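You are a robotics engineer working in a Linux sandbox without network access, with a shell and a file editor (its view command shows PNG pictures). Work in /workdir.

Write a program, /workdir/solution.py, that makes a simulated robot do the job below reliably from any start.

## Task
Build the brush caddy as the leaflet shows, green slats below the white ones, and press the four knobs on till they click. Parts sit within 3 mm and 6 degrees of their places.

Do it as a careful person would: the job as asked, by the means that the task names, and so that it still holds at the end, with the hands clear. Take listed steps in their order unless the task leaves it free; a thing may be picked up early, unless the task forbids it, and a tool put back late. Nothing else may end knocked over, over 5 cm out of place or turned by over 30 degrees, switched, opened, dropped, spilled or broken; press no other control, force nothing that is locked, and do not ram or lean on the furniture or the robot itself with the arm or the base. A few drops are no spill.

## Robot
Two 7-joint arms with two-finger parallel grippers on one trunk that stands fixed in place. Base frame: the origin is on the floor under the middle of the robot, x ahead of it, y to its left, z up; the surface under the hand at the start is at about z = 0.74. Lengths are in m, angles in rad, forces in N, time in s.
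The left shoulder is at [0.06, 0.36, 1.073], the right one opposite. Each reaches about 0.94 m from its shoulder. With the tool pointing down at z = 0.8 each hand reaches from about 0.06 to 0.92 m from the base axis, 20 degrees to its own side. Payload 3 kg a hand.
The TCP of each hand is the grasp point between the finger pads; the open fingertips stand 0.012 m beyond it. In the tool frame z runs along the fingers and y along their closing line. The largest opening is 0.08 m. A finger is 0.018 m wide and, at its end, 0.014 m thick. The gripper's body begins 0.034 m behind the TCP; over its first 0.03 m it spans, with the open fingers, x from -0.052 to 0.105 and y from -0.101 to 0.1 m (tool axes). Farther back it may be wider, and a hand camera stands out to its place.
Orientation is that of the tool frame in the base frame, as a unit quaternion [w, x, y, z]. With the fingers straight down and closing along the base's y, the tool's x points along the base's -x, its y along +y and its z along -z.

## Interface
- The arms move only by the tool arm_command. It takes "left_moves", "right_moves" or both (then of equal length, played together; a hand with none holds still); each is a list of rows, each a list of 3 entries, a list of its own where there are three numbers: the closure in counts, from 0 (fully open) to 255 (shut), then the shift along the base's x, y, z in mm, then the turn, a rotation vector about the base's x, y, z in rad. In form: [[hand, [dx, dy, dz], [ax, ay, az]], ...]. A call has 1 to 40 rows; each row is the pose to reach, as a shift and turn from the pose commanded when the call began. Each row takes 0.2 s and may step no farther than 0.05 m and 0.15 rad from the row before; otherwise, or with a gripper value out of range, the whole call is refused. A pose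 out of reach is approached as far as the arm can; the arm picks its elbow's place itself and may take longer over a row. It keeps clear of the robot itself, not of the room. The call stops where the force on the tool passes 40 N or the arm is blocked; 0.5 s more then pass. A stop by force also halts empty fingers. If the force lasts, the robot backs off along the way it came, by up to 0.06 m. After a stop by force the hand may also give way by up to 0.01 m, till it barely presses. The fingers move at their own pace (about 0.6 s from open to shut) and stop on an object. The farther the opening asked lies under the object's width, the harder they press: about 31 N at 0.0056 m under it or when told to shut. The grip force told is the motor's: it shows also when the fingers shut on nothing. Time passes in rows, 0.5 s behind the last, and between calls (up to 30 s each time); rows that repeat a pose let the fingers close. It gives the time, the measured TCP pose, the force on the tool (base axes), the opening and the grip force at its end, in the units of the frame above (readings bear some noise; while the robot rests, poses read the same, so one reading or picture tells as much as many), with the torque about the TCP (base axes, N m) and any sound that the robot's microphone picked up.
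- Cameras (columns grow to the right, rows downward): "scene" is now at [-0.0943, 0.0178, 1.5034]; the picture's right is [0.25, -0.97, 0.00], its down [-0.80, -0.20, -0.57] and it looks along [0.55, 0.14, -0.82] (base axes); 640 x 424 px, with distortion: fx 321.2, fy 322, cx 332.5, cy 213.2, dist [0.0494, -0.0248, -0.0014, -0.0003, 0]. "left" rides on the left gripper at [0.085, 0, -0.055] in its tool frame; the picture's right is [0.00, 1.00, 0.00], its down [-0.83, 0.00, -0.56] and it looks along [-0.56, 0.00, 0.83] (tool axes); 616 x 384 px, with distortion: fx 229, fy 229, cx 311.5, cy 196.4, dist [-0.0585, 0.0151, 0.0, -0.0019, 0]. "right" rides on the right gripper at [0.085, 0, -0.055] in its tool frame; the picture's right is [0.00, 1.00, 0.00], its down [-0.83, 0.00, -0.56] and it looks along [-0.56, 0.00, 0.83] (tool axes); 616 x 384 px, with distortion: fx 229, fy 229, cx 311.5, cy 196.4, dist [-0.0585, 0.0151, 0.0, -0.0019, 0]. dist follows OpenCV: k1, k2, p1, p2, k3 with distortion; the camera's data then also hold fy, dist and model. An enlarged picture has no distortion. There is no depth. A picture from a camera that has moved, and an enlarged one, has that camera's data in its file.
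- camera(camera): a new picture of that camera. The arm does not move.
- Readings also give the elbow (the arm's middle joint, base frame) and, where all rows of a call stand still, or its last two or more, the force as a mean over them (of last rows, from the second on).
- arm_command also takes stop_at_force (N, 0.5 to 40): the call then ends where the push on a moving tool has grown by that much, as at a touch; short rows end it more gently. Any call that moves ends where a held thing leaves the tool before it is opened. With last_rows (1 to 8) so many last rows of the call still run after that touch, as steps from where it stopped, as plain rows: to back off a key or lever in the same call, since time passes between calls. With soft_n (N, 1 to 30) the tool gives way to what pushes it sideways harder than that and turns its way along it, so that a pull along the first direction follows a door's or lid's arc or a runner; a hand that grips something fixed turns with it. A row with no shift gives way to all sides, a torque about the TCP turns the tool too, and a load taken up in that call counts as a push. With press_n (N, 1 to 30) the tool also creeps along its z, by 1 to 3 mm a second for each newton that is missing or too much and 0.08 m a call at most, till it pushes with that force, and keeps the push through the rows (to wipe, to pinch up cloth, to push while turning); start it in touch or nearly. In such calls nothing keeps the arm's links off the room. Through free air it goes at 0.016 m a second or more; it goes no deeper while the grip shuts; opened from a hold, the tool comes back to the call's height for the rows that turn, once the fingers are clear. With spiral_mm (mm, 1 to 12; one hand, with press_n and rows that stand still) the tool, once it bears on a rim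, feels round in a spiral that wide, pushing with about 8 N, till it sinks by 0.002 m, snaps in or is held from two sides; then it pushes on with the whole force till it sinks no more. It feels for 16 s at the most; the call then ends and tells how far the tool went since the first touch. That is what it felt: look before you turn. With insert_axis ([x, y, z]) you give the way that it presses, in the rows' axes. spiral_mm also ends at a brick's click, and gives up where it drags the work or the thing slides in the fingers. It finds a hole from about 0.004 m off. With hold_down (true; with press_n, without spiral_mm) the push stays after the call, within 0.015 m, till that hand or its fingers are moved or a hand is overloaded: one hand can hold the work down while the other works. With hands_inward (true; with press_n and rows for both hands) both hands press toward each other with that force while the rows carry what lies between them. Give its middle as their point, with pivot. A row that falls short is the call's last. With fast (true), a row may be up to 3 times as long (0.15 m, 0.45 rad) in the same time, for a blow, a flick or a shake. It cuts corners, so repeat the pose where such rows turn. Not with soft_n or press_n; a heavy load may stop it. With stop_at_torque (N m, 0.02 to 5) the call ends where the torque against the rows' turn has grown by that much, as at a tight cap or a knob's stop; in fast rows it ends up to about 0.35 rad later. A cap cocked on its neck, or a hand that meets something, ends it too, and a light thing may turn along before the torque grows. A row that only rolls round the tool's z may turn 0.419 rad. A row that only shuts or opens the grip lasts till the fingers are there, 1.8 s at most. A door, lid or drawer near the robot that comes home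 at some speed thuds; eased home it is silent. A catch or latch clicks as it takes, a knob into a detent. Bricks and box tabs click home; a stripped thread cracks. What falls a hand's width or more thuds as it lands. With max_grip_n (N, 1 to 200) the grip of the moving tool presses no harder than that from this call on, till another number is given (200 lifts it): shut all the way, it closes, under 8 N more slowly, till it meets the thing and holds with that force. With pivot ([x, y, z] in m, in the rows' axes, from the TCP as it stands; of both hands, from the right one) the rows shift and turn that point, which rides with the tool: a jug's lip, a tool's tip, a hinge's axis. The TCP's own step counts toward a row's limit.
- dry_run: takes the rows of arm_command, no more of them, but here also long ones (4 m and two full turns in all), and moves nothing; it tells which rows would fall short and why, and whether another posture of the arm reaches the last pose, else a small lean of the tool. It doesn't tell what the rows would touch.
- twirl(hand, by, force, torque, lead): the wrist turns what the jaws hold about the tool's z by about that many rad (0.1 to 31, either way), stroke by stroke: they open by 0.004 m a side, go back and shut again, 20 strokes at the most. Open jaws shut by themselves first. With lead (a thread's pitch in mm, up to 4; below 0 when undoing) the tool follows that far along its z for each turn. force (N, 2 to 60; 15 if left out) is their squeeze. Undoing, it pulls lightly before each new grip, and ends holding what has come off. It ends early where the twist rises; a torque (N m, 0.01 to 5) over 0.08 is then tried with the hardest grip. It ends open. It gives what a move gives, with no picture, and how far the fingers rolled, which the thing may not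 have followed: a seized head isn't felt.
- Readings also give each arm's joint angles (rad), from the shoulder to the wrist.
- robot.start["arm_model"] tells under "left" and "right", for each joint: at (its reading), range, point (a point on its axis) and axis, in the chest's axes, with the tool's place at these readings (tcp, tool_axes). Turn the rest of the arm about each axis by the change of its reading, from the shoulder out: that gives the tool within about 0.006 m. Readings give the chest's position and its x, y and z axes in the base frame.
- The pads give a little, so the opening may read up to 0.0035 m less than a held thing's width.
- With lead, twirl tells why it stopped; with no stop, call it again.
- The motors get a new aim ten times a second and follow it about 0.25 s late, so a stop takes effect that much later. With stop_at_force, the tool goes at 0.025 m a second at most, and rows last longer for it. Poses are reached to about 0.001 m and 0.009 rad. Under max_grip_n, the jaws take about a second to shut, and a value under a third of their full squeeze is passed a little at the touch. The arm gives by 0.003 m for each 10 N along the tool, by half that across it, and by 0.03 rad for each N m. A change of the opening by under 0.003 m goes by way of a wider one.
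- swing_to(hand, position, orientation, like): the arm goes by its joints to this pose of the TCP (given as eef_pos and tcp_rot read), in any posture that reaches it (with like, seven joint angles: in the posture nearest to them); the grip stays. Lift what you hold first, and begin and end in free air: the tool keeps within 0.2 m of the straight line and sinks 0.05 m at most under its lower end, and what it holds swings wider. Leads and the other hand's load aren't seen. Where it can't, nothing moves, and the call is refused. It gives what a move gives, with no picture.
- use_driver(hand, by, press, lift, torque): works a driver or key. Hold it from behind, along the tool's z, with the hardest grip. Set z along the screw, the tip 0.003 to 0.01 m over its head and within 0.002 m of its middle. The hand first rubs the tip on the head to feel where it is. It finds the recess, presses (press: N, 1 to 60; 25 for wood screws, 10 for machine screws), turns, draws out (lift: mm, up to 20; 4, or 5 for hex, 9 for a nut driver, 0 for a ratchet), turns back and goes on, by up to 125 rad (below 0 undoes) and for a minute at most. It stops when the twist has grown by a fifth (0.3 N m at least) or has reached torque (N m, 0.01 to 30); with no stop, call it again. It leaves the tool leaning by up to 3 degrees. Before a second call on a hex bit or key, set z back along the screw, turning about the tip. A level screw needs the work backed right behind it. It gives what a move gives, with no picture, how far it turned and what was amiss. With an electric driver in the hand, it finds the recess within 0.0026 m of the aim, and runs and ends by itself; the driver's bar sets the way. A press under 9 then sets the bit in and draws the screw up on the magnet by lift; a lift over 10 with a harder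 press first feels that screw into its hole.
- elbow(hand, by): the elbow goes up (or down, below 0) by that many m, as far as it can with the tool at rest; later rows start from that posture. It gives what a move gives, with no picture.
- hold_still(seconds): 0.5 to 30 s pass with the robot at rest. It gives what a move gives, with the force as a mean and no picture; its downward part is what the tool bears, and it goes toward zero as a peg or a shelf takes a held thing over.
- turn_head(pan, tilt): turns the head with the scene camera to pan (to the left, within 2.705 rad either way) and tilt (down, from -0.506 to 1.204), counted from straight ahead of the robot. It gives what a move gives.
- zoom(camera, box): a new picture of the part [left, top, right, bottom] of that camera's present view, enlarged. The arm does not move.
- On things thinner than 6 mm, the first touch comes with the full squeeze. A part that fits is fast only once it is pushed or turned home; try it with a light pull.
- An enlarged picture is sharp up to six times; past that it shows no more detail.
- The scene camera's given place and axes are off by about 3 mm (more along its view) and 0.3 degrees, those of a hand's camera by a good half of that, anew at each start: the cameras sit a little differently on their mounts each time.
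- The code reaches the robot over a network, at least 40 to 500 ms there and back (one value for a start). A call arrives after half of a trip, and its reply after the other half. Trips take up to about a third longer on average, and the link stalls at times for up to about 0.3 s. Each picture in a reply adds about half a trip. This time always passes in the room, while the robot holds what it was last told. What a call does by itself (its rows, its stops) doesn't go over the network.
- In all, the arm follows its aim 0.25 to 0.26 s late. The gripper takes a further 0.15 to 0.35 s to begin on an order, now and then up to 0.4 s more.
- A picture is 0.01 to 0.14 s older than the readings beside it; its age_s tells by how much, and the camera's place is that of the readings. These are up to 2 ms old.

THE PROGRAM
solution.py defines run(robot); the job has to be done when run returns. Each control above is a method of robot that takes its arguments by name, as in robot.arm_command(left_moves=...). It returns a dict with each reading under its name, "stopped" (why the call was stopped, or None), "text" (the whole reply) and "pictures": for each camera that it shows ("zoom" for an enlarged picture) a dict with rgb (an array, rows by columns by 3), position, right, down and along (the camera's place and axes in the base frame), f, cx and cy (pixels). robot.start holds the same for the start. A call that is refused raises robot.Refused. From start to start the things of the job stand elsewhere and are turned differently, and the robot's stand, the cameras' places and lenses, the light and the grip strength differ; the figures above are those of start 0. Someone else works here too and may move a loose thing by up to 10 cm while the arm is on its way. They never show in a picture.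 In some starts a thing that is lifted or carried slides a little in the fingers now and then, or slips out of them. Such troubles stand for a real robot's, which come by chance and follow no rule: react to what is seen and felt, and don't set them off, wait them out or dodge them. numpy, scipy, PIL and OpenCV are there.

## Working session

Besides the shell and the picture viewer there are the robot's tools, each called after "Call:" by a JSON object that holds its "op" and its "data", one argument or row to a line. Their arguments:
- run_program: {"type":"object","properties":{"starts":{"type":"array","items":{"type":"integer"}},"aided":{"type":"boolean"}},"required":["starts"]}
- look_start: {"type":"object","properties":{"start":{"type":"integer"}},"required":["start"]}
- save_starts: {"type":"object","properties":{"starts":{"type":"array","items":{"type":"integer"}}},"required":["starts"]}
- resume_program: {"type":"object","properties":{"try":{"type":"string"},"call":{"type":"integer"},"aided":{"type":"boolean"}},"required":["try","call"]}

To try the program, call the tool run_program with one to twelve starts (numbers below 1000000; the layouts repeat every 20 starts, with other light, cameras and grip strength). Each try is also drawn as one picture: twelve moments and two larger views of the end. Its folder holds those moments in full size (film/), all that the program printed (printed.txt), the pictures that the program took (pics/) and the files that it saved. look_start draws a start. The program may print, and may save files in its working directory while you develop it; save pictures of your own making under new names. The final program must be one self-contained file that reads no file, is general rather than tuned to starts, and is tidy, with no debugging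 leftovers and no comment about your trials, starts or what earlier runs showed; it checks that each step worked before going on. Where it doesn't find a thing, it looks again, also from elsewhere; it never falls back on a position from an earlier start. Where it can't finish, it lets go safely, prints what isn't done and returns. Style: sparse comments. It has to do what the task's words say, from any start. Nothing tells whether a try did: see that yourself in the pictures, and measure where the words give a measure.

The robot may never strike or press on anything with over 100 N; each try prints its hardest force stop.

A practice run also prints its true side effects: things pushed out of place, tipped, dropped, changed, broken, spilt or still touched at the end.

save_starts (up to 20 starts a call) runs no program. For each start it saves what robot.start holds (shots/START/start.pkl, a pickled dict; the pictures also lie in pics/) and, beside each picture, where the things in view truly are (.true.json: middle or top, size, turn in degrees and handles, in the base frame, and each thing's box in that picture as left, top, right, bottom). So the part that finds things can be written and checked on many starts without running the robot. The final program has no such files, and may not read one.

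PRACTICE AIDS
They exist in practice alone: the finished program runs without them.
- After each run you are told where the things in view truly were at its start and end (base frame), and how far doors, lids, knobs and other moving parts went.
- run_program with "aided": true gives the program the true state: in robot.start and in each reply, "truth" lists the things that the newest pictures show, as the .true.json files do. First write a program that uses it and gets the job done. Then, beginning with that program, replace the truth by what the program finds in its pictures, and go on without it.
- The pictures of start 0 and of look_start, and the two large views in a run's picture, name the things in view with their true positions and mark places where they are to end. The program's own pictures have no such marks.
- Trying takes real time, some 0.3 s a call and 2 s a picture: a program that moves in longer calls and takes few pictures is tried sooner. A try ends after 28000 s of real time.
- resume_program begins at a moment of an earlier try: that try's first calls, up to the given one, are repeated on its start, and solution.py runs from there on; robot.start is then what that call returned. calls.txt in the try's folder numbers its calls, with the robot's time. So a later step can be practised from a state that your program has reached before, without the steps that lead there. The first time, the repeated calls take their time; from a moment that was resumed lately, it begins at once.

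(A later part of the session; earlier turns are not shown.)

```bash
cd /workdir; cat src/60_plan.py
```

```text
# ---------------------------------------------------------------- grips and plans

SPARE = 3.5 * MM
BERTH = 18 * MM
NEVER = 1e6


class Grips:
    """All ways to hold a shape: tool frames in its frame. Grips of one kind differ only by a symmetry."""

    def __init__(self, shape, ways):
        T, width, cost = map(np.array, zip(*ways))
        n = len(shape.same)
        self.shape, self.ways, self.kinds = shape, ways, len(T)
        self.T = (shape.same[:, None] @ T).reshape(-1, 4, 4)
        self.width, self.cost = np.tile(width * MM, n), np.tile(cost, n).astype(float)
        self.kind = np.tile(np.arange(len(T)), n)
        self.give = np.zeros(len(self.T))

    @staticmethod
    def fitting(shape, ways):
        return Grips(shape, [w for w in ways if gripper(w[1] * MM + 2 * SPARE).at(w[0]).gap(shape.hull) > 2 * MM])

    def besides(self, T):
        """These grips with, as the first, one that a hand already has."""
        grips = Grips(self.shape, [(T, self.width[self.nearest(T)] / MM, 0), *self.ways])
        grips.give[grips.kind == 0] = 1.5 * MM
        return grips

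    def nearest(self, T):
        return (np.abs(self.T - T)[:, :3] * [1, 1, 1, 20]).sum((1, 2)).argmin()

    def beside(self, k, others):
        """Clearance between a hand at grip k and a second one that comes to one of the other grips."""
        backs = frame([[0, 0, 0], [0, 0, -0.03]])
        first = Boxes.join([gripper(self.width[k] + 2 * SPARE).at(self.T[k] @ back) for back in backs])
        gap = np.zeros(len(others))
        for w in np.unique(self.width[others]):
            some = self.width[others] == w
            gap[some] = gripper(w + 2 * SPARE).at(self.T[others[some]] @ backs[:, None]).gap(first, 0.015).min(0)
        return gap


def way(basis, x, z, lean, width, cost):
    """A grip from above, closing along y, in the given basis of the part's frame."""
    return basis @ frame([x * MM, 0, z * MM]) @ turn(Y, lean) @ frame(R=DOWN), width, cost + (lean / 25) ** 2


def tips(lean):
    return 12 * np.cos(lean * DEG) + 8 * abs(np.sin(lean * DEG)) + 2


def board_grips(shape, basis, reach, height, pitch):
    offsets = np.linspace(-reach, reach, 2 * round(reach / pitch) + 1)
    ways = [way(basis, x, height / 2 - 4, lean, 12, (x / 35) ** 2) for x in offsets for lean in range(-30, 31, 10)]
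    ways += [way(basis, s * (reach + out), height / 2 - 7, s * lean, 12, out / 2)
             for s in (-1, 1) for out in (4, 10) for lean in (0, 15, 40, 50, 60, 68) if out < lean]
    ways += [way(basis, s * (reach + 6), height / 2 - 4, s * lean, 12, (reach / 35) ** 2 + 2) for s in (-1, 1) for lean in (-15, 0)]
    ways += [way(basis @ turn(X, 90), x, tips(lean) - 6, lean, height, (x / 55) ** 2)
             for x in offsets for lean in range(-40, 41, 10)]
    return Grips.fitting(shape, ways)


def post_grips():
    ways = [way(turn(Z, yaw), 0, 35.5, lean, 30, 0) for yaw in range(0, 360, 90) for lean in range(-30, 31, 15)]
    ways += [way(turn(Z, yaw), 0, z, lean, 30, cost - (lean / 25) ** 2) for yaw in range(0, 360, 90) for z in (30, 10)
             for lean, cost in ((45, 4), (-45, 4), (60, 5), (-60, 5), (90, 3), (-90, 3))]
    return Grips.fitting(POST, ways)


def handle_grips():
    ways = [way(np.eye(4), x, 146, lean, 12, (x / 12) ** 2) for x in range(-30, 31, 15) for lean in range(-30, 31, 15)]
    ways += [way(turn(X, side), x, 0, lean, 16.5, 3) for side in (90, -90) for x in (-22, 0, 22) for lean in (-20, 0, 20)]
    return Grips.fitting(HANDLE, [(shifted(T, 143.7 * MM * Z - T[:3, 2] * 8 * MM) if w != 12 else T, w, c) for T, w, c in ways])


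def knob_grips():
    """Grips for an upright knob, grips that also take it from lying on its side, and any others."""
    ways = [way(np.eye(4), 0, tips(lean) - 9, lean, 24, 0) for lean in range(-42, 43, 14)]
    ways += [way(np.eye(4), s * 4, tips(lean) - 9, s * lean, 24, 1) for s in (-1, 1) for lean in (42, 49, 56)]
    ways += [way(turn(Y, s * lean), 0, 5, 0, 24, 3 + lean / 30) for s in (-1, 1) for lean in range(68, 181, 15)]
    return Grips(KNOB, ways)


GRIPS = {POST: post_grips(), HANDLE: handle_grips(), RAIL: board_grips(RAIL, turn(X, 90), 60, 30, 10),
         LONG: board_grips(LONG, np.eye(4), 64, 35, 11), SHORT: board_grips(SHORT, np.eye(4), 31, 35, 10),
         KNOB: knob_grips()}


def rests_from(shape, G):
    """How a part that is held so can be left on the table; a knob that cannot be stood up is laid on its side."""
    rests = [rest @ S for rest, _ in shape.rests for S in shape.same[:1 if shape is KNOB else None]]
    others = [turn(Y, lean) @ frame(R=DOWN) @ G for lean in sorted(range(-20, 46, 5), key=abs)]
    other = min(others, key=lambda T: round(abs(T[2, 2]), 2) * (shape is KNOB))
    return [T for T in rests if (T @ inv(G))[2, 2] < (-0.5 if shape is KNOB else -0.3)] or [shape.resting(other)]


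class Slot:
    """A part's place in the floor's frame. entry: how far it slides in; slack: how far it may slide by itself."""

    def __init__(self, shape, colour, place, yaw, entry, slack):
        self.shape, self.colour, self.thing = shape, colour, None
        self.T = frame(np.array(place) * MM) @ turn(Z, yaw)
        self.entry, self.slack = entry * MM, slack * MM

    def holds(self, thing, floor):
        misses = [apart(floor.T @ self.T, T) for T in thing.T @ thing.shape.same]
        return (thing.shape, thing.colour) == (self.shape, self.colour) and any(d < 2.5 * MM and a < 8 * DEG for d, a in misses)

    def __str__(self):
        return str(Thing(self.shape, self.colour, None))


def leaflet_steps():
    corners = [(-PEG_X, -PEG_Y, 0), (PEG_X, -PEG_Y, 90), (PEG_X, PEG_Y, 180), (-PEG_X, PEG_Y, 270)]

    def slats(colour, z):
        return [Slot(shape, colour, (s * x, s * y, z), yaw, POST_TOP - z + 21, POST_TOP - z - 8)
                for shape, x, y, yaw in ((LONG, 0, PEG_Y, 0), (SHORT, PEG_X, 0, 90)) for s in (-1, 1)]

    return [[Slot(POST, "wood", (x, y, DECK + 42.5), yaw, 106, 12) for x, y, yaw in corners],
            slats("green", DECK + 21), slats("white", DECK + 63),
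            [Slot(HANDLE, "wood", (0, 0, 1.5), 0, POST_TOP, 1)],
            [Slot(RAIL, "green", (s * PEG_X, 0, POST_TOP + 6), 90, 21, 3) for s in (-1, 1)],
            [Slot(KNOB, "white", (x, y, POST_TOP + 21), 0, 9, 0) for x, y, _ in corners]]


def tight(gap, least, ample):
    return np.where(gap < least, NEVER, 3 * ramp(gap, ample, least) ** 2)


def obstacles(things, without=()):
    return Boxes.join([hulls(things, without), BASES])


def clearance(tools, opening, room):
    """Free distance round the hand at each pose, the body being given a wider berth than the fingers."""
    body = Boxes.join([WRIST, LENS]).grown(2 * MM).at(tools)
    jaws = fingers(opening).at(tools)
    gap = np.minimum(body.gap(room, 0.01), jaws.gap(room, 0.01))
    gap = np.minimum(gap, body.lowest() - TABLE)
    return np.where(jaws.lowest() < TABLE + 0.8 * MM, -1, gap)


def strain(arm, tools, room):
    """What it costs an arm to be at each pose."""
    if not len(tools):
        return np.zeros(0)
    q, play = arm.solve(tools)
    across = ramp(tools[:, 1, 3] * -np.sign(arm.points[0, 1]), 0.15, 0.5) + 2 * ramp(q[:, 0], 1.05, 1.18) * ramp(q[:, 1], 0.3, 0.5)
    return tight(play, 0.1, 0.4) + tight(limb_room(arm.limbs(q), room), 0, 0.02) + 4 * across


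def access(grips, T, room, spare):
    """What it costs to come to each grip on a part at T from straight above."""
    tools = T @ grips.T
    cost = grips.cost + NEVER * (tools[:, 2, 2] > -0.3)
    for w in np.unique(grips.width):
        some = np.flatnonzero((grips.width == w) & (cost < NEVER))
        if len(some):
            column = shifted(tools[some], np.array([0, 0.02, 0.05, 0.1])[:, None, None] * Z)
            cost[some] += tight(clearance(column, w + 2 * spare, room).min(0) + grips.give[some], 1.2 * MM, 8 * MM)
    return cost


def reached(arms, cost, tools, room, rise):
    some = np.flatnonzero(cost < NEVER)
    out = {h: cost.copy() for h in HANDS}
    for h in HANDS:
        out[h][some] += np.maximum(*(strain(arms[h], shifted(tools[some], Z * up), room) for up in (0, rise)))
    return out


def covers(upper, thing):
    gaps = thing.shape.hull.at(shifted(thing.T, np.outer((0, 0.01, 0.02, 0.04), Z))).gap(upper.hull())
    return upper is not thing and upper.shape in GRIPS and gaps.min() < min(gaps[0], 0) - 4 * MM


def perches(thing, things):
    """Whether a part lies on top of a rack, which a drag would take along."""
    return not rack_of(thing, things) and any(t.shape is RACK and covers(thing, t) for t in things)


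def pick_costs(arms, thing, things):
    """For each hand, the cost of taking the thing by each grip."""
    grips, room = GRIPS[thing.shape], obstacles(things, [thing])
    pinned = any(covers(t, thing) for t in things)
    return reached(arms, access(grips, thing.T, room, SPARE) + NEVER * pinned, thing.T @ grips.T, room, 0.1)


class Seating:
    """The cost of putting a part into a slot by each grip, and how far above its seat it is then let go."""

    def __init__(self, arms, grips, slot, floor, things, doubt):
        self.grips, self.slot, room = grips, slot, obstacles(things)
        shorts = np.array([s for s in (0, 3, 6, 10, 14, 19, 24, 32, 42, 52) if s * MM <= slot.slack]) * MM
        costs = np.array([access(self.grips, shifted(floor.T @ slot.T, s * Z), room, 3 * MM) + s / (8 * MM) for s in shorts])
        self.short = shorts[costs.argmin(0)]
        tools = floor.T @ slot.T @ self.grips.T
        self.cost = {h: c + doubt(h, tools) for h, c in reached(arms, costs.min(0), tools, room, slot.entry + 0.03).items()}
        self.ends = {h: c.reshape(-1, self.grips.kinds).min(0)[self.grips.kind] for h, c in self.cost.items()}

    def grip_like(self, hand, k):
        return np.where(self.grips.kind == self.grips.kind[k], self.cost[hand], np.inf).argmin()


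def meeting(arms, shape, held, things, hazard=None):
    """For pairs of grips, one for each hand: the cost of passing the part between them, and its pose then."""
    left, right = held["left"], held["right"]
    middle = (left + right)[:, :3, 3] / 2
    across = unit((left - right)[:, :3, 3] - 0.2 * (left - right)[:, :3, 2])
    ahead = unit(np.cross((left + right)[:, :3, 2] + 0.01 * left[:, :3, 0], across))
    basis = inv(frame(middle, np.stack([ahead, across, np.cross(ahead, across)], -1)))
    spots = itertools.product((0.28, 0.35, 0.42, 0.5), (-0.2, -0.1, 0, 0.1, 0.2), (0.9, 0.95, 1.0)) if hazard else [(0.42, 0, 1.0)]
    grid = np.array([(*p, yaw, pitch) for p in spots for yaw in (-20, 0, 20) for pitch in (0, 20, 40)])
    T = frame(grid[:, :3], Rotation.from_euler("ZY", grid[:, 3:], degrees=True).as_matrix())[:, None] @ basis
    room = obstacles(things)
    cost = np.abs(grid[:, 3:]).sum(1) / 80 + (grid[:, 2] - 0.9) * 8 + np.abs(grid[:, 1]) * 2 + (6 * hazard(grid) if hazard else 0)
    cost = cost[:, None] + tight(shape.hull.at(T).gap(room), 0.025, 0.03)
    limbs = {}
    for back, h in itertools.product((0.09, 0), HANDS):
        tools = (T @ held[h] @ frame([0, 0, -back])).reshape(-1, 4, 4)
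        more = tight(gripper(0.05).at(tools).gap(room), 0.025, 0.03) + strain(arms[h], tools, room) / 2
        cost += more.reshape(cost.shape)
        limbs[h] = arms[h].limbs(arms[h].solve(tools)[0])
    cost += tight(limb_gap(*limbs.values()), 0.01, 0.05).reshape(cost.shape)
    return cost.min(0), T[cost.argmin(0), np.arange(len(left))]


def passes(arms, grips, hand, starts, ends, things, many):
    """The likeliest passes from this hand to the other: their costs and the two grips."""
    usable, pairs = np.flatnonzero(ends < NEVER / 2), []
    for k in np.argsort(starts)[:30]:
        if starts[k] < NEVER / 2 and len(usable):
            cost = starts[k] + ends[usable] + tight(grips.beside(k, usable) + grips.give[k], 4 * MM, 12 * MM) + 6
            cost += 3 * ramp(grips.T[usable, :3, 2] @ grips.T[k, :3, 2], 0, -1)
            pairs += [(cost[j], k, usable[j]) for j in np.argsort(cost)[:many] if cost[j] < NEVER / 2]
    if not pairs:
        return []
    cost, k, j = map(np.array, zip(*sorted(pairs)[:80]))
    cost += meeting(arms, grips.shape, {hand: grips.T[k], OTHER[hand]: grips.T[j]}, things)[0]
    return sorted(p for p in zip(cost, k, j) if p[0] < NEVER / 2)


def relay(arms, grips, hand, starts, ends, things, depth):
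    """The cheapest way from a grip of this hand to one that seats the part: its cost and each hand with its grip."""
    other = OTHER[hand]
    k = (starts + ends[hand]).argmin()
    best = starts[k] + ends[hand][k], [(hand, k)]
    if depth and best[0] > starts.min() + ends[other].min() + 8:
        for cost, k, j in passes(arms, grips, hand, starts, ends[other], things, 8)[:1]:
            best = min(best, (cost, [(hand, k), (other, j)]))
    if depth > 1 and best[0] > NEVER / 2 > ends[hand].min():
        first = {}
        for cost, k, j in passes(arms, grips, hand, starts, grips.cost / 8, things, 40):
            first.setdefault(j, (cost, k))
        middle = np.array([first.get(j, (NEVER,))[0] for j in range(len(starts))])
        for cost, j, last in passes(arms, grips, other, middle, ends[hand], things, 8)[:1]:
            best = cost, [(hand, first[j][1]), (other, j), (hand, last)]
    return best


def cheapest(arms, grips, starts, seatings, things):
    """Of all ways from the given starts (thing, hand, cost by grip) into a slot: (cost, chain, thing, seating) or None."""
    bounds = [(costs.min() + min(e.min() for e in seating.ends.values()), thing, hand, costs, seating)
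              for thing, hand, costs in starts for seating in seatings]
    best = None
    for depth in (1, 2):
        for bound, thing, hand, costs, seating in sorted(bounds, key=lambda b: b[0]):
            if bound < (best[0] - 2 if best else NEVER / 2):
                cost, chain = relay(arms, grips, hand, costs, seating.ends, [t for t in things if t is not thing], depth)
                if cost < (best[0] if best else NEVER / 2):
                    best = cost, chain, thing, seating
        if best:
            return best
    return None
```

```bash
cd /workdir; cat src/70_job.py
```

```text
# ---------------------------------------------------------------- moving about

PARKED = {h: frame([0.28, 0.56 * SIDE[h], 1.12], DOWN) for h in HANDS}
CRUISE = TABLE + 0.095
RING = np.array([(x * 0.2, y * 0.165, 0) for x in (-1, 0, 1) for y in (-1, 0, 1) if x or y])


def look_pose(P, far, yaw, elevation):
    """The tool's pose that has its camera look at a point from that far, in that direction (degrees)."""
    lens = turn(Z, yaw) @ turn(Y, elevation - np.arcsin(CAMERA[2, 2]) / DEG) @ frame(R=DOWN @ CAMERA[:3, :3])
    return shifted(lens, P - far * lens[:3, 2]) @ inv(CAMERA)


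def around(things, margin):
    return hulls(things).grown(margin).corners().reshape(-1, 3)


def bearing(v):
    return np.arctan2(v[1], v[0]) / DEG


class Mover:
    """Moves the hands, and what they hold, among the known things."""

    def __init__(self, robot):
        self.rig = Rig(robot)
        self.arms, self.things, self.lost, self.held = self.rig.arms, [], [], {}
        self.floor = self.site = self.outline = None

    def carry(self, stopped=None):
        for hand, (thing, G) in self.held.items():
            thing.T = self.rig.pose(hand) @ G
            if self.rig.width(hand) < 5 * MM or "left the tool" in (stopped or ""):
                self.held.clear()
                self.lose(thing)
                self.rig.jaws(hand, self.rig.width(hand) + 5 * MM)
                raise Trouble(f"the {thing} slipped out of the {hand} hand")

    def lose(self, thing):
        self.things.remove(thing)
        self.lost.append(thing)

    def unheld(self):
        return [t for t in self.things if all(t is not held for held, _ in self.held.values())]

    def body(self, hand):
        load = [thing.shape.hull.at(G) for h, (thing, G) in self.held.items() if h == hand]
        return Boxes.join([gripper(self.rig.width(hand)), *load])

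    def free(self, hand, path):
        """Free distance round the hand and its load at each pose."""
        other, load = OTHER[hand], [thing for h, (thing, _) in self.held.items() if h == hand]
        room = Boxes.join([hulls(self.things, load), BASES.grown(-BERTH), gripper(self.rig.width(other)).at(self.rig.pose(other))])
        body = self.body(hand).at(path)
        return np.minimum(body.gap(room), body.lowest() - TABLE)

    def clear_of(self, hand, T, least=0.0, way=Z):
        """The nearest pose from T along that way, at least that far, with free room all round."""
        column = shifted(T, (least + np.arange(0, 0.2, 0.005))[:, None] * way)
        return column[np.argmax(self.free(hand, column) > BERTH)]

    def margins(self, hand, postures, bases):
        """The tool's poses, and the room to spare round the hand, the forearm and between the arms."""
        path, limbs = self.arms[hand].forward(postures)[0], self.arms[hand].limbs(postures)
        return path, np.stack([self.free(hand, path) - BERTH + 3 * MM, limb_room(limbs, Boxes.join([hulls(self.things), bases])),
                               limb_gap(limbs, self.rig.limbs(OTHER[hand]))], 1)

    def hazard(self, P):
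        """How much a part at these points hangs over the caddy or beyond the work area."""
        beside = (np.abs((P[..., :2] - self.floor.T[:2, 3]) @ self.floor.T[:2, :2]) - FLOOR.hull.half[0, :2]).max(-1)
        return ramp(beside, 0.07, 0) + ramp(inward(self.outline, P), 0.02, -0.04)

    def waypoints(self, hand, ends):
        outward = SIDE[hand] * Y
        stops = [*ends, PARKED[hand], *(frame([x, y * SIDE[hand], 1.1], rot(Z * yaw * SIDE[hand]) @ DOWN)
                                        for x, y in ((0.45, 0.05), (0.5, 0.4)) for yaw in (-2, -0.5, 1))]
        for T in ends:
            stops += [shifted(T, d) for d in (*np.outer((0.04, 0.08, 0.13, 0.19, 0.27), Z), -0.07 * T[:3, 2], 0.07 * (Z - T[:3, 2]),
                                              0.12 * outward, 0.12 * (outward + Z), 0.08 * (Z - outward), 0.1 * (X + Z))]
            stops += [frame(T[:3, 3] + up * Z, rot(Z * yaw_of(T[:3, :3])) @ DOWN) for up in (0.08, 0.19)]
            if hand in self.held:
                middle = (T @ self.held[hand][1])[:3, 3] * [1, 1, 0] + self.body(hand).at(T).lowest() * Z
                stops += [shifted(T, P + up * Z - middle) for P in apply(self.floor.T, RING) for up in (0.125, 0.185)]
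        return np.array(stops)

    def tolls(self, hand, postures):
        """What the swing from each posture to each other one costs: its time, and carrying a load where it should not be."""
        times = 1.2 + 1.6 * np.abs(postures[:, None] - postures).max(2)
        if hand not in self.held:
            return times
        ways = np.linspace(postures[:, None], postures[None], 9)
        P = (self.arms[hand].forward(ways.reshape(-1, 7))[0] @ self.held[hand][1])[:, :2, 3].reshape(ways.shape[:3] + (2,))
        return times + 60 * (np.linalg.norm(P[1:] - P[:-1], axis=3) * self.hazard((P[1:] + P[:-1]) / 2)).sum(0)

    def route(self, hand, goal, bases=BASES):
        """The best chain of free swings (pose, posture before, posture after) to the goal, or None."""
        ends = np.array([self.rig.pose(hand), goal])
        stops = self.waypoints(hand, ends)
        postures, play = self.arms[hand].solve(stops)
        postures[0], play[0] = self.rig.posture(hand), 1
        spare = self.margins(hand, postures, bases)[1]
        least = np.minimum(spare[:2].min(0) - [2 * MM, 5 * MM, 5 * MM], 0)
        usable = (play > 0.05) & (spare >= least).all(1)
        if not usable[1] or (spare[1] < [-4 * MM, -0.01, -0.01]).any():
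            return None

        def passable(i, j):
            path, spare = self.margins(hand, between(postures[i], postures[j], 0.03), bases)
            P, chord = path[:, :3, 3], unit((stops[j] - stops[i])[:3, 3])
            afield = np.linalg.norm(P[:, None, :2] - ends[:, :2, 3], axis=2).min(1) > 0.04
            return ((spare >= least).all() and np.linalg.norm(P - P[0] - np.outer((P - P[0]) @ chord, chord), axis=1).max() < 0.16
                    and P[:, 2].min() > P[[0, -1], 2].min() - 0.03 and (self.body(hand).at(path).lowest()[afield] > CRUISE).all())

        stops, postures = stops[usable], postures[usable]
        tolls, good = self.tolls(hand, postures), set()
        while (before := dijkstra(tolls, indices=0, return_predecessors=True)[1])[1] >= 0:
            chain = [1]
            while chain[0]:
                chain.insert(0, before[chain[0]])
            for leg in zip(chain, chain[1:]):
                if leg not in good and not passable(*leg):
                    tolls[leg] = np.inf
                    break
                good.add(leg)
            else:
                return [(stops[j], postures[i], postures[j]) for i, j in zip(chain, chain[1:])]
        return None

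    def travel(self, hand, goal, may_ask=True):
        far, angle = apart(self.rig.pose(hand), goal)
        if far < 0.01 and angle < 0.05:
            return
        self.back_off(hand)
        legs = self.route(hand, goal)
        if not legs and may_ask and OTHER[hand] not in self.held:
            self.travel(OTHER[hand], PARKED[OTHER[hand]], False)
            legs = self.route(hand, goal)
        if not legs and abs(self.rig.posture(hand)[2]) > 0.3:
            self.carry(self.rig.call("elbow", hand=hand, by=0.2))
            legs = self.route(hand, goal)
        legs = legs or self.route(hand, goal, BASES.grown(-0.05))  # the arm itself keeps clear of these
        if not legs:
            raise Trouble(f"the {hand} hand has no free way")
        for T, start, end in legs:
            stopped = self.rig.swing(hand, T, start, end)
            self.carry(stopped)
            far, angle = apart(self.rig.pose(hand), T)
            note("  swing", hand, T[:3, 3], "off", far / MM, angle / DEG, "dq", np.abs(end - self.rig.posture(hand)).max())
            if stopped or far > 0.012 or angle > 0.08:
                raise Trouble(f"the {hand} hand did not get through")

    def ease(self, hand, goal, way=Z, pace=4 * MM, guard=6, tip=np.zeros(3)):
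        """A slow move onto a line along that way and on to the goal; tells whether it got there untouched."""
        now = self.rig.pose(hand)
        if apart(now, goal)[1] < 0.7 * DEG:
            goal = frame(goal[:3, 3] + (goal - now)[:3, :3] @ tip, now[:3, :3])
        onto = shifted(goal, way * ((now - goal)[:3, 3] @ way))
        path = np.concatenate([line(now, onto, pace)[:-1], line(onto, goal, pace)])
        stopped = self.rig.follow(hand, path, soft_n=30, stop_at_force=guard)
        self.carry(stopped)
        return not stopped

    def back_off(self, hand, least=0.0, way=Z):
        T = self.rig.pose(hand)
        if least or self.free(hand, T) < BERTH - 4 * MM:
            if not self.ease(hand, self.clear_of(hand, T, least, way), way, 5 * MM, 12):
                raise Trouble(f"the {hand} hand caught on something")

    def park(self, hand):
        self.travel(hand, PARKED[hand])

    def picture(self, hand, points=None):
        view = self.rig.picture(hand, points)
        self.carry()
        return view

    def glance(self, hand, points, far, yaws, elevation, subject=()):
        """A picture of the points from about one of these directions; None if the hand gets to no such place."""
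        P, other = (points.min(0) + points.max(0)) / 2, OTHER[hand]
        grid = np.array(list(itertools.product(yaws, range(-45, 46, 15), range(-30, 31, 15), (1, 1.3))))
        grid = grid[(elevation + grid[:, 2] > 10) & (elevation + grid[:, 2] < 100)]
        tools = np.array([look_pose(P, far * more, yaw + aside, elevation + up) for yaw, aside, up, more in grid])
        cost = (np.linalg.norm(grid[:, 1:3], axis=1) / 10 + grid[:, 3] * 5 + tight(self.free(hand, tools), 0.025, 0.03)
                + strain(self.arms[hand], tools, obstacles(self.things)))
        cost += tight(limb_gap(self.arms[hand].limbs(self.arms[hand].solve(tools)[0]), self.rig.limbs(other)), 0.03, 0.08)
        screen = Boxes.join([hulls(self.things, subject), gripper(self.rig.width(other)).at(self.rig.pose(other))])
        for k in np.flatnonzero(cost < NEVER / 2) if subject else ():
            cost[k] += 12 * screen.hide(points, (tools[k] @ CAMERA)[:3, 3]).mean()
        self.back_off(hand)
        for k in np.argsort(cost)[:8]:
            if cost[k] < NEVER / 2 and self.route(hand, tools[k]):
                self.travel(hand, tools[k])
                return self.picture(hand, points)
        return None


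# ---------------------------------------------------------------- keeping track of things

SURE = 0.6
CLEARLY = 0.15


def lacking(things, wanted=SETTING + PARTS):
    counts = [(s, c, n - sum((t.shape, t.colour) == (s, c) for t in things)) for s, c, n in wanted]
    return [entry for entry in counts if entry[2] > 0]


def is_lacking(thing, things):
    return any((thing.shape, thing.colour) == entry[:2] for entry in lacking(things))


class Watcher(Mover):
    """Finds the things and keeps their places up to date."""

    def __init__(self, robot):
        super().__init__(robot)
        self.steps, self.surveys = leaflet_steps(), 0

    def caddy(self):
        return [self.floor, *(slot.thing for step in self.steps for slot in step if slot.thing)]

    def loose(self):
        return [t for t in self.things if t.shape in GRIPS and t not in self.caddy()]

    def strays(self):
        """Loose parts in or on the caddy."""
        space = Boxes.spans((-107, 107, -73, 73, 0, 200)).at(self.floor.T)
        return [t for t in self.loose() if t in self.unheld() and t.hull().gap(space) < (-14 if t.shape is KNOB else -2) * MM]

    def open_slots(self):
        """The empty slots of the first step that is not complete."""
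        return next(filter(None, ([slot for slot in step if not slot.thing] for step in self.steps)), [])

    def survey(self):
        """Pictures of the whole table from well above it, each time from other places."""
        views, aside = [], 0.04 * np.sin(self.surveys * np.array([2.4, 1.3]))
        self.surveys += 1
        for hand in HANDS:
            self.park(OTHER[hand])
            for x, y in np.array([(0.36, 0.42), (0.62, 0.42), (0.62, 0.14), (0.36, 0.14)]) + aside:
                self.back_off(hand)
                tools = (look_pose(np.array([x - back, y * SIDE[hand], 1.17]), 0, 0, 78) for back in (0, 0.04, 0.08))
                for tool in itertools.islice((T for T in tools if self.route(hand, T)), 1):
                    self.travel(hand, tool)
                    views.append(self.picture(hand))
        return views

    def inspect(self, P):
        """Closer pictures of the table round a point."""
        hand = HANDS[int(P[1] < 0)]
        self.park(OTHER[hand])
        points = np.r_[P[:2], TABLE + 0.03] + CORNERS * [0.13, 0.13, 0.03]
        views = [self.glance(hand, points, 0.27, [yaw * SIDE[hand]], elevation) for yaw, elevation in ((-150, 70), (-50, 60), (50, 70))]
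        return [view for view in views if view]

    def examine(self, knob):
        """Finds out which way up a knob lies."""
        hand = HANDS[int(knob.T[1, 3] < 0)]
        self.park(OTHER[hand])
        views = [self.glance(hand, around([knob], 0.01), 0.16, [yaw * SIDE[hand]], 45, [knob]) for yaw in (-150, -50, 60)]
        if any(views):
            orient([view for view in views if view], knob, self.things)

    def prepare(self):
        overview = self.survey()
        self.things = identify(overview, SETTING + PARTS, [])
        note("found", len(self.things), min([t.fit for t in self.things], default=0))
        if lacking(self.things, SETTING):
            overview += self.survey()
            self.things = identify(overview, SETTING + PARTS, [])
        self.floor = next((t for t in self.things if t.shape is FLOOR), None)
        if not self.floor:
            raise Trouble("the caddy's floor is not in sight")
        self.site, self.outline = self.floor.T, outline_of(around(self.things, 0))
        views = []
        for hand in HANDS[::-1]:
            self.park(OTHER[hand])
            for far, yaw, elevation in ((0.36, 30, 85), (0.19, 10, 60), (0.19, -170, 60), (0.36, -150, 85)):
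                views.append(self.glance(hand, around([self.floor], 0.005), far, [yaw * SIDE[hand]], elevation))
        views = [view for view in views if view]
        calibrate(views, self.floor, self.things, self.rig.mounts)
        note("calibrated", [round(agreement([v], self.floor, self.things), 2) for v in views], *(delta(np.eye(4), self.rig.mounts[h]) for h in HANDS))
        if min(agreement([view], self.floor, self.things) for view in views) < 0.35:
            self.rig.mounts.update(dict.fromkeys(HANDS, np.eye(4)))
            self.floor = None
            raise Trouble("the caddy's floor does not stay in its place")
        self.review(overview)
        return True

    def review(self, views):
        """Checks where the loose things are, and searches for those that are elsewhere."""
        doubtful = []
        for thing in [t for t in self.things if t.shape is not HOLDER and t not in self.caddy()]:
< truncated lines 296-614 >
    def wiggle(self, hand, slot, size):
        """Circles under light pressure, so that the part finds its way past a rim."""
        a = np.arange(8) * np.pi / 4
        loop = np.vstack([np.column_stack([np.cos(a), np.sin(a)]) * size, [0, 0]]) @ (self.floor.T @ slot.T)[:3, :2].T
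        self.carry(self.rig.follow(hand, shifted(self.rig.pose(hand), loop), press_n=3, insert_axis=[0, 0, -1]))

    def insert(self, hand, slot, short):
        """Lowers the part from over its slot; tells whether it went in."""
        thing, depth = self.held[hand][0], short or -2 * MM

        def height():
            return (thing.T - self.floor.T @ slot.T)[2, 3]

        def sink(to, pace, guard):
            return height() < to + MM or self.ease(hand, shifted(self.rig.pose(hand), (to - height()) * Z), Z, pace, guard)

        def clicked():
            return "snap" in self.rig.heard or "click" in self.rig.heard

        for size in [*WIGGLES, None]:
            if sink(max(slot.entry - 0.018, depth), 1.2 * MM, 3):
                sink(depth, 2.5 * MM, 4)
            note("  down", height() / MM, "of", short / MM, self.rig.force(hand), np.array(self.rig.read[f"{hand}_torque"]), self.rig.heard)
            if slot.shape is KNOB and height() < 6 * MM:
                sink(height() - 8 * MM, 1 * MM, 8 if clicked() else 22)
                note("  pressed", height() / MM, self.rig.force(hand), self.rig.heard)
            if clicked() if slot.shape is KNOB else height() < short + 3 * MM:
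                return True
            if size is not None:
                self.wiggle(hand, slot, size)
                note("  wiggled", height() / MM, self.rig.force(hand), self.rig.heard)
        return False

    def seat(self, hand, seating):
        slot, j = seating.slot, seating.grip_like(hand, 0)
        thing, planned = self.held[hand][0], seating.grips.T[j]
        self.held[hand], self.rig.heard = (thing, inv(planned)), ""

        def tool(above):
            return shifted(self.floor.T @ slot.T, (slot.entry + above) * Z) @ inv(self.held[hand][1])

        self.park(OTHER[hand])
        self.travel(hand, self.clear_of(hand, tool(0), 0.015))
        for again in (False, True):
            for above, helped in ((0.008, again or slot.shape is HANDLE), (0.003, False)):
                self.take_aim(hand, helped)
                far, angle = apart(planned, inv(self.held[hand][1]))
                if far > 3 * MM or angle > 4 * DEG:
                    return self.back_off(hand)
                self.ease(hand, tool(above), pace=2.5 * MM, guard=4, tip=apply(self.held[hand][1], slot.shape.foot[None])[0])
            note("  aimed", int(again), delta(tool(above), self.rig.pose(hand)))
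            if self.insert(hand, slot, seating.short[j]):
                slot.thing, thing.T = thing, self.floor.T @ slot.T
                self.let_go(hand)
                return self.check(hand, slot)
            self.back_off(hand, (tool(0.012) - self.rig.pose(hand))[2, 3])
        raise Trouble(f"the {thing} does not go in")

    def check(self, hand, slot):
        """Makes sure that the part has come to rest in its place; if not, it counts as loose again."""
        thing, views = slot.thing, [self.picture(hand)]
        self.track_caddy(views[0])
        if slot.shape is KNOB:
            return
        home, slot.thing = thing.T, None
        tries = [(shifted(home, up * Z), WIDE if up else TIGHT, 0.05 * (up > 0)) for up in np.arange(0, slot.slack + 0.006, 0.005)]
        outside = bearing(self.floor.T[:3, :3] @ -slot.T[:3, 3])
        for elevation in (None, 40, 70):
            if elevation and (view := self.glance(hand, around([thing], 0.03), 0.25, [outside, outside + 180], elevation, [thing])):
                self.register(view)
                views.append(view)
            share = best_fit(views, thing, self.things, np.eye(3), np.array([1, 1, 3, 10, 10, 30]) * MM, tries)
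            if slot.shape is POST and share > SURE:
                find_grooves(views, thing, self.things)
            note("  seated", delta(home, thing.T), share)
            if share > SURE and slot.holds(thing, self.floor):
                slot.thing, thing.T = thing, home
                return
            fitted, thing.T = thing.T, home
        thing.T = fitted
        if share < SURE:
            self.lose(thing)
        raise Trouble(f"the {thing} did not settle in its place")


# ---------------------------------------------------------------- the job

class Job(Handler):
    def __init__(self, robot):
        super().__init__(robot)
        self.shunned, self.attempt = [], None

    def doubt(self, hand, tools):
        """An extra cost for poses like those at which this hand has failed."""
        likeness = [(np.abs(tools - T)[:, :3] * [1, 1, 1, 20]).sum((1, 2)) < 1.2 for h, T in self.shunned if h == hand]
        return 6 * sum(likeness)

    def seatings(self, grips, slots):
        return [Seating(self.arms, grips, slot, self.floor, self.unheld(), self.doubt) for slot in slots if slot.shape is grips.shape]

    def starts(self, parts, things):
        return [(t, hand, cost + self.doubt(hand, t.T @ GRIPS[t.shape].T))
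                for t in parts for hand, cost in pick_costs(self.arms, t, things).items()]

    def go_on(self, slots):
        """The next action with the part in hand."""
        (hand, (thing, G)), = self.held.items()
        grips = GRIPS[thing.shape].besides(inv(G))
        start = np.where(np.arange(len(grips.T)), NEVER, 0)
        slots = [slot for slot in slots if slot.colour == thing.colour and not self.strays()]
        plan = cheapest(self.arms, grips, [(thing, hand, start)], self.seatings(grips, slots), self.things)
        note(" ON", plan and (round(plan[0], 1), [h[0] + str(k) for h, k in plan[1]], (plan[3].slot.T[:3, 3] / MM).round()))
        if not plan:
            return self.set_down(hand)
        _, chain, _, seating = plan
        self.attempt = chain[-1][0], self.floor.T @ seating.slot.T @ grips.T[seating.grip_like(*chain[-1])]
        if len(chain) > 1:
            self.hand_over(hand, grips.T[chain[1][1]], grips.width[chain[1][1]])
        else:
            self.seat(hand, seating)

    def fetch(self, slots):
        """Takes the handiest part for one of the slots, or else makes one handy."""
        kinds = {slot.shape: [t for t in self.loose() if (t.shape, t.colour) == (slot.shape, slot.colour)] for slot in slots}
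        seatings = {shape: self.seatings(GRIPS[shape], slots) for shape in kinds}
        for shape, parts in kinds.items():
            plan = cheapest(self.arms, GRIPS[shape], self.starts(parts, self.things), seatings[shape], self.things)
            if plan:
                note("PLAN", plan[2], plan[2].centre(), plan[0], [h[0] + str(k) for h, k in plan[1]])
                return self.take(plan[2], *plan[1][0])

        def handy(thing, things):
            return cheapest(self.arms, GRIPS[thing.shape], self.starts([thing], things), seatings[thing.shape], things)

        def beside(some):
            return [t for t in self.loose() if t not in parts and any(t.hull().gap(part.hull()) < 0.02 for part in some)]

        parts = list(itertools.chain(*kinds.values()))
        above = [t for t in self.loose() if any(covers(t, part) for part in parts)]
        perched = [t for t in parts if perches(t, self.things)]
        if not (any(self.slide(t, handy) for t in parts if t not in perched) or any(map(self.shift, beside(perched) + parts + above))
                or any(map(self.shove, parts)) or any(map(self.shift, beside(parts)))):
            raise Trouble(f"there is no way to take a {slots[0]}")

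    def take(self, thing, hand, k):
        grips = GRIPS[thing.shape]
        self.attempt = hand, thing.T @ grips.T[k]
        self.pick(hand, thing, grips.T[k], grips.width[k])

    def slide(self, thing, good, coming=()):
        """Drags a part to a place that is good, if there is one."""
        others = [t for t in [*self.things, *coming] if t is not thing]
        if thing.shape is KNOB:
            return False
        slide = Slide(self.arms, self.doubt, thing, self.things, self.outline, coming)
        found = slide.search(lambda T: good(Thing(thing.shape, thing.colour, T), others))
        note("DRAG", thing, thing.centre(), found and (found[0], [(h, L[:2, 3]) for h, _, L in found[1]]))
        if found:
            hand, touch, _ = found[1][0]
            self.attempt = hand, slide.start @ touch
            self.drag(thing, slide.part, found[1])
        return bool(found)

    def effort(self, thing, things):
        return min(cost.min() for _, _, cost in self.starts([thing], things))

    def shift(self, thing, coming=()):
        """Takes a part by any grip, or else drags it to where it can be taken; tells whether either is possible."""
        _, hand, cost = min(self.starts([thing], self.things), key=lambda start: start[2].min())
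        note("SHIFT", thing, thing.centre(), cost.min())
        if cost.min() < NEVER / 2:
            self.take(thing, hand, cost.argmin())
            return True
        if thing.shape is KNOB:
            return self.pluck(thing, coming)
        return self.slide(thing, lambda t, things: self.effort(t, things) < NEVER / 2, coming)

    def pluck(self, knob, coming):
        """Moves a knob that lies awry to a roomier place, holding it like a ball; tells whether that is possible."""
        ball = Thing(KNOB, knob.colour, frame(knob.T[:3, 3]))
        _, hand, cost = min(self.starts([ball], [t for t in self.things if t is not knob]), key=lambda start: start[2].min())
        if cost.min() > NEVER / 2:
            return False
        self.attempt = hand, ball.T @ GRIPS[KNOB].T[cost.argmin()]
        self.pick(hand, knob, inv(knob.T) @ self.attempt[1], 23.5 * MM)
        if self.held:
            self.set_down(hand, coming)
        return True

    def shove(self, thing):
        """Draws the caddy a little aside, if that brings a part beside it within reach; tells whether it does."""
        caddy, rest = self.caddy(), [t for t in self.things if t not in self.caddy()]
        starts = [start for start in self.starts(caddy[1:], self.things) if start[2].min() < NEVER / 2]
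        least = min(hulls(caddy).gap(obstacles(rest)) - 0.5 * MM, 4 * MM)
        for far, way in itertools.product((0.02, 0.03, 0.04), circle(1, 0, 16) / MM) if starts else ():
            path = frame(np.outer(np.linspace(0, far, 9), way))
            moved = [Thing(t.shape, t.colour, path[-1] @ t.T) for t in caddy]
            if (apart(moved[0].T, self.site)[0] < 0.043 and hulls(caddy).at(path).gap(obstacles(rest)).min() > least
                    and self.effort(thing, rest + moved) < 12):
                part, hand, cost = min(starts, key=lambda start: start[2].min())
                note("SHOVE", part, hand, far * way)
                self.tow(hand, part, cost.argmin(), path[-1])
                return True
        return False

    def clear_ground(self):
        """Moves those parts aside that the caddy's walls would put out of reach."""
        fixed = [t for t in self.things if t not in self.loose() or t.shape is HANDLE]
        for thing in self.loose():
            before = itertools.takewhile(lambda step: all((s.shape, s.colour) != (thing.shape, thing.colour) for s in step), self.steps)
            coming = [Thing(s.shape, s.colour, self.floor.T @ s.T) for step in before for s in step]
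            then = [t for t in fixed if t is not thing and all(t.shape is not c.shape for c in coming)] + coming
            if not coming or self.effort(thing, then) < NEVER / 2:
                continue
            if thing.shape is KNOB or not Slide(self.arms, self.doubt, thing, then, self.outline).search(lambda T: True):
                self.shift(thing, coming)
                for hand in list(self.held):
                    self.set_down(hand, coming)
        return True

    def retrieve(self, strays):
        """Gets a part out of the caddy; where slats bar the way, one of these is to come out first."""
        if not any(self.shift(t) for t in sorted(strays, key=lambda t: self.effort(t, self.things))):
            filled = [[slot for slot in step if slot.thing] for step in self.steps]
            slats = [slot for slot in next(filter(None, filled[::-1]), []) if slot.shape in (LONG, SHORT)]
            if not slats:
                raise Trouble(f"the {strays[0]} lies in the caddy out of reach")
            min(slats, key=lambda slot: self.effort(strays[0], [t for t in self.things if t is not slot.thing])).thing = None
            note("UNDO")

    def recover(self):
        for hand in sorted(HANDS, key=lambda h: h in self.held):
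            if hand in self.held:
                self.set_down(hand)
            self.park(hand)
        if self.floor:
            views = self.survey()
            self.find_caddy(views)
            self.review(views)

    def persist(self, action):
        """Repeats an action till it tells that it is done, taking stock after each trouble."""
        troubles, upset = 0, False
        for _ in range(40):
            try:
                if upset:
                    self.recover()
                upset, self.attempt = False, None
                if action():
                    return
            except FAULTS:
                note("TROUBLE", sys.exc_info()[1], "" if isinstance(sys.exc_info()[1], Trouble) else traceback.format_exc())
                self.shunned += [self.attempt] if self.attempt else []
                troubles, upset, self.attempt = troubles + 1, True, None
                if troubles > 6:
                    raise
        raise Trouble("the work does not get on")

    def advance(self, count):
        """One action toward a caddy of that many parts; tells whether it has them."""
        if len(self.caddy()) >= count:
            return True
        if self.held:
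            self.go_on(self.open_slots())
        elif strays := self.strays():
            self.retrieve(strays)
        else:
            self.fetch(self.open_slots())
        return len(self.caddy()) >= count

    def build(self):
        self.persist(self.prepare)
        self.persist(self.clear_ground)
        while self.open_slots():
            self.persist(functools.partial(self.advance, len(self.caddy()) + 1))

    def withdraw(self):
        for hand in list(self.held):
            with contextlib.suppress(*FAULTS):
                self.set_down(hand)
        for hand in HANDS * 2:
            with contextlib.suppress(*FAULTS):
                self.park(hand)


def run(robot):
    job = Job(robot)
    try:
        job.build()
        note("DONE")
    except FAULTS as trouble:
        note("GAVE UP", trouble)
        left = collections.Counter(str(slot) for step in job.steps for slot in step if not slot.thing)
        print(f"Stopped because {trouble}. Not fitted: " + ", ".join(f"{n} x {name}" for name, n in left.items()))
    job.withdraw()
```

```bash
cd /workdir; sed -n 294,460p src/70_job.py
```

```text
        doubtful = []
        for thing in [t for t in self.things if t.shape is not HOLDER and t not in self.caddy()]:
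            start = thing.T
            thing.fit = settle_on(nearest(views, thing.centre()), thing, self.things, (3, 2, 1.5), 0.005)
            if thing.fit < 0.3 and thing.shape is LEAFLET:
                thing.T = start
            elif thing.fit < SURE and thing.shape is not LEAFLET:
                note("  doubtful", thing, thing.centre(), thing.fit)
                doubtful.append(thing)
        steady = [t for t in self.things if t not in doubtful]
        self.search(views, doubtful)
        for knob in [t for t in self.things if t.shape is KNOB and t not in steady]:
            self.examine(knob)
        self.lost = [t for t in self.lost if is_lacking(t, self.things)]
        note("  missing", [(s.name, c, n) for s, c, n in lacking(self.things)])
        for slot, thing in itertools.product(self.open_slots(), self.loose()):
            if slot.shape is not KNOB and slot.holds(thing, self.floor):
                note("  adopted", thing)
                slot.thing, thing.T = thing, self.floor.T @ slot.T

    def search(self, views, doubtful):
        """Looks closely at one likely place after another till all things are surely known."""
        sure, visited = [t for t in self.things if t not in doubtful], []
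        places = [t.centre() for t in self.lost + doubtful if t.shape in GRIPS]
        while lacking(sure):
            if places:
                visited.append(places[0])
                views = views + self.inspect(places[0])
                for shape, colour, _ in lacking(sure, PARTS):
                    sure += hunt(nearest(views, np.r_[places[0][:2], TABLE + 0.03]), shape, colour, sure)
            found = identify(views, lacking(sure), sure) if lacking(sure) else []
            sure += [t for t in found if t.fit > SURE or t.shape not in GRIPS]
            note("  found", places[:1], *(f"{t} {t.centre().round(3)} {t.T[2, :3].round(2)} {t.fit:.2f};" for t in {*sure, *found} if t not in self.things))
            self.things = list(sure)
            for thing in sorted(found + doubtful, key=lambda t: -t.fit):
                if thing not in sure and thing.fit > 0.3 and is_lacking(thing, self.things) and not clash(thing, self.things):
                    self.things.append(thing)
            scan = Scan(views)
            scan.explain(self.things)
            places += [t.centre() for t in self.things if t not in sure]
            for _, colour, _ in lacking(self.things, PARTS):
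                places += [P for P in scan.traces(colour) if inward(self.outline, P) > -0.15] + [self.floor.centre()]
            places = [P for P in places if all(np.linalg.norm((P - Q)[:2]) > 0.07 for Q in visited)]
            if not places or len(visited) > 6 or not lacking(sure, PARTS):
                return

    def spot(self, hand, thing, margin=0.025):
        """Fits a loose thing and its neighbours to a close view."""
        views, start = [self.picture(hand, around([thing], margin))], thing.T

        def fit(thing, tries):
            loose = np.array([0.005, 0.005, 0, 0, 0, 0.2 * (thing.shape is not KNOB)])
            return best_fit(views, thing, self.things, np.eye(3), loose, [(thing.T, TIGHT, 0), *tries])

        share = fit(thing, [(start, WIDE, 0.02)])
        if share < 0.8 and margin > 0.01:
            nearby = itertools.product(np.arange(-16, 17, 8) * MM, repeat=2)
            share = fit(thing, [(shifted(start, (x, y, 0)), WIDE, 0.08) for x, y in nearby])
        if thing.shape is POST and margin > 0.01:
            find_grooves(views, thing, self.things)
            share = fit(thing, [])
        colour = support(views, [thing], self.things, np.eye(3), FLAT)[1]
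        note("  spot", thing, share, colour, delta(start, thing.T))
        if share < 0.5 or colour < 0.35:
            self.lose(thing)
            raise Trouble(f"the {thing} is not where it was")
        for other in self.unheld() if margin > 0.01 else ():
            if other not in (thing, *self.caddy()) and other.shape is not LEAFLET and other.hull().gap(thing.hull()) < 0.025:
                start = other.T
                if fit(other, [(start, WIDE[1:], 0.03)]) < 0.65:
                    other.T = start
                note("    beside", other, delta(start, other.T))

    def move_caddy(self, T):
        change = T @ inv(self.floor.T)
        for thing in self.caddy():
            thing.T = change @ thing.T

    def caddy_fit(self, views, T, reaches=WIDE):
        self.move_caddy(T)
        refine(views, self.caddy(), self.things, np.eye(3), np.array([0.003, 0.003, 0, 0, 0, 0.02]) * reaches[0] / 4, reaches)
        edges = support(views, self.caddy(), self.things, np.eye(3), FLAT)[0]
        note("  caddy", delta(T, self.floor.T), edges)
        return edges, self.floor.T

    def track_caddy(self, view):
        start = self.floor.T
        if self.caddy_fit([view], start)[0] < 0.35 and self.caddy_fit([view], start, (10, 7, *WIDE))[0] < 0.25:
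            self.move_caddy(start)
            raise Trouble("the caddy is not where it was")

    def find_caddy(self, views):
        scan, start = Scan(views), self.floor.T
        fits = [self.caddy_fit(nearest(views, self.floor.centre()), start)]
        for guess in scan.candidates(FLOOR, "wood", [], 3) if fits[0][0] < 0.45 else ():
            T = min(guess.T @ FLOOR.same, key=lambda T: apart(T, start)[1])
            fits.append(self.caddy_fit(nearest(views, guess.centre()), T, (10, 7, *WIDE)))
        edges, T = max(fits, key=lambda fit: fit[0])
        self.move_caddy(T)
        if edges < 0.2:
            raise Trouble("the caddy is not in sight")

    def register(self, view):
        """Corrects the place of a view's camera so that it sees the caddy where that is known to be."""
        known = self.floor.T
        refine([view], self.caddy(), self.things, np.eye(3), np.array([0.002, 0.002, 0.001, 0.003, 0.003, 0.005]))
        note("  register", delta(known, self.floor.T))
        view.told = known @ inv(self.floor.T) @ view.told
        self.move_caddy(known)

    def gauge(self, views, hand, thorough=False):
        """How the part seems to be held, and how much better that fits the pictures than the way it was taken."""
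        (thing, before), tool = self.held[hand], self.rig.pose(hand)
        seen, turning = Thing(thing.shape, thing.colour.replace("white", "shade"), thing.T), thing.shape is not KNOB
        things, firm = [seen, *self.unheld()], np.array([0.4, 0.4, 0.4, 3, 3, 3]) * MM
        steady = share = best_fit(views, seen, things, tool[:3, :3], firm, [(tool @ before, TIGHT[1:], 0)])
        if thorough or steady < 0.85:
            slips = itertools.product((0, -6, 6), [0], (0, -5, 6, 12, 18), [0], (0, -140, 140, -280, 280)[:5 if turning else 1], [0])
            tries = [(tool @ nudge(np.array(d) * MM) @ before, WIDE, 0.04 * any(d)) for d in slips]
            loose = np.array([4, 0.6, 4, 5 * turning, 80 * turning, 5 * turning]) * MM
            share = best_fit(views, seen, things, tool[:3, :3], loose, [(tool @ before, TIGHT, 0), *tries])
        note("  held", len(views), delta(np.eye(4), inv(tool) @ seen.T @ inv(before)), steady, share, "SLID" * int(share > steady + 0.15))
        if share < 0.4 and not all(hulls(self.unheld()).hide(thing.centre()[None], view.T[:3, 3]) for view in views):
            raise Trouble(f"the {thing} does not show in the {hand} hand")
        return (inv(tool) @ seen.T, share - steady) if share > 0.55 else (before, 0)

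    def regauge(self, views, hand, thorough=False):
        G, gain = self.gauge(views, hand, thorough)
        if thorough or gain > CLEARLY:
            self.held[hand] = self.held[hand][0], G
        self.carry()


# ---------------------------------------------------------------- handling parts

WIGGLES = np.array([(2.2, 0.9), (-2.2, 2.2), (3.5, -2.8)]) * MM


class Handler(Watcher):
    def close_on(self, hand, thing, grip, width):
        self.rig.jaws(hand, 0)
        off = inv(self.rig.pose(hand)) @ thing.T @ grip
        note("  closed", self.rig.width(hand) / MM, self.rig.force(hand), delta(np.eye(4), off))
        if not -4.5 * MM < self.rig.width(hand) - width < 2 * MM:
            self.rig.jaws(hand, width + 2 * SPARE)
            raise Trouble(f"the grip on the {thing} failed")
        self.held[hand] = thing, nudge(np.r_[off[:3, 3] * [1, 0, 1], rotvec(off[:3, :3]) * Y]) @ inv(grip)

    def let_go(self, hand, way=Z):
        del self.held[hand]
        self.rig.jaws(hand, self.rig.width(hand) + 7 * MM)
        self.back_off(hand, 0.035, way)

    def open_to(self, hand, opening):
        self.back_off(hand)
        if counts(opening) != self.rig.closure[hand]:
            self.rig.jaws(hand, opening)

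    def hover(self, hand, thing, grip, opening):
        """Brings the hand over a grip on a loose thing; tells whether that lies as the plan took it to."""
        planned = thing.T
        self.park(OTHER[hand])
        self.open_to(hand, opening)
        self.travel(hand, self.clear_of(hand, thing.T @ grip, 0.045))
        self.spot(hand, thing)
        far, angle = apart(planned, thing.T)
        column = shifted(thing.T @ grip, np.outer((0, 0.02), Z))
```

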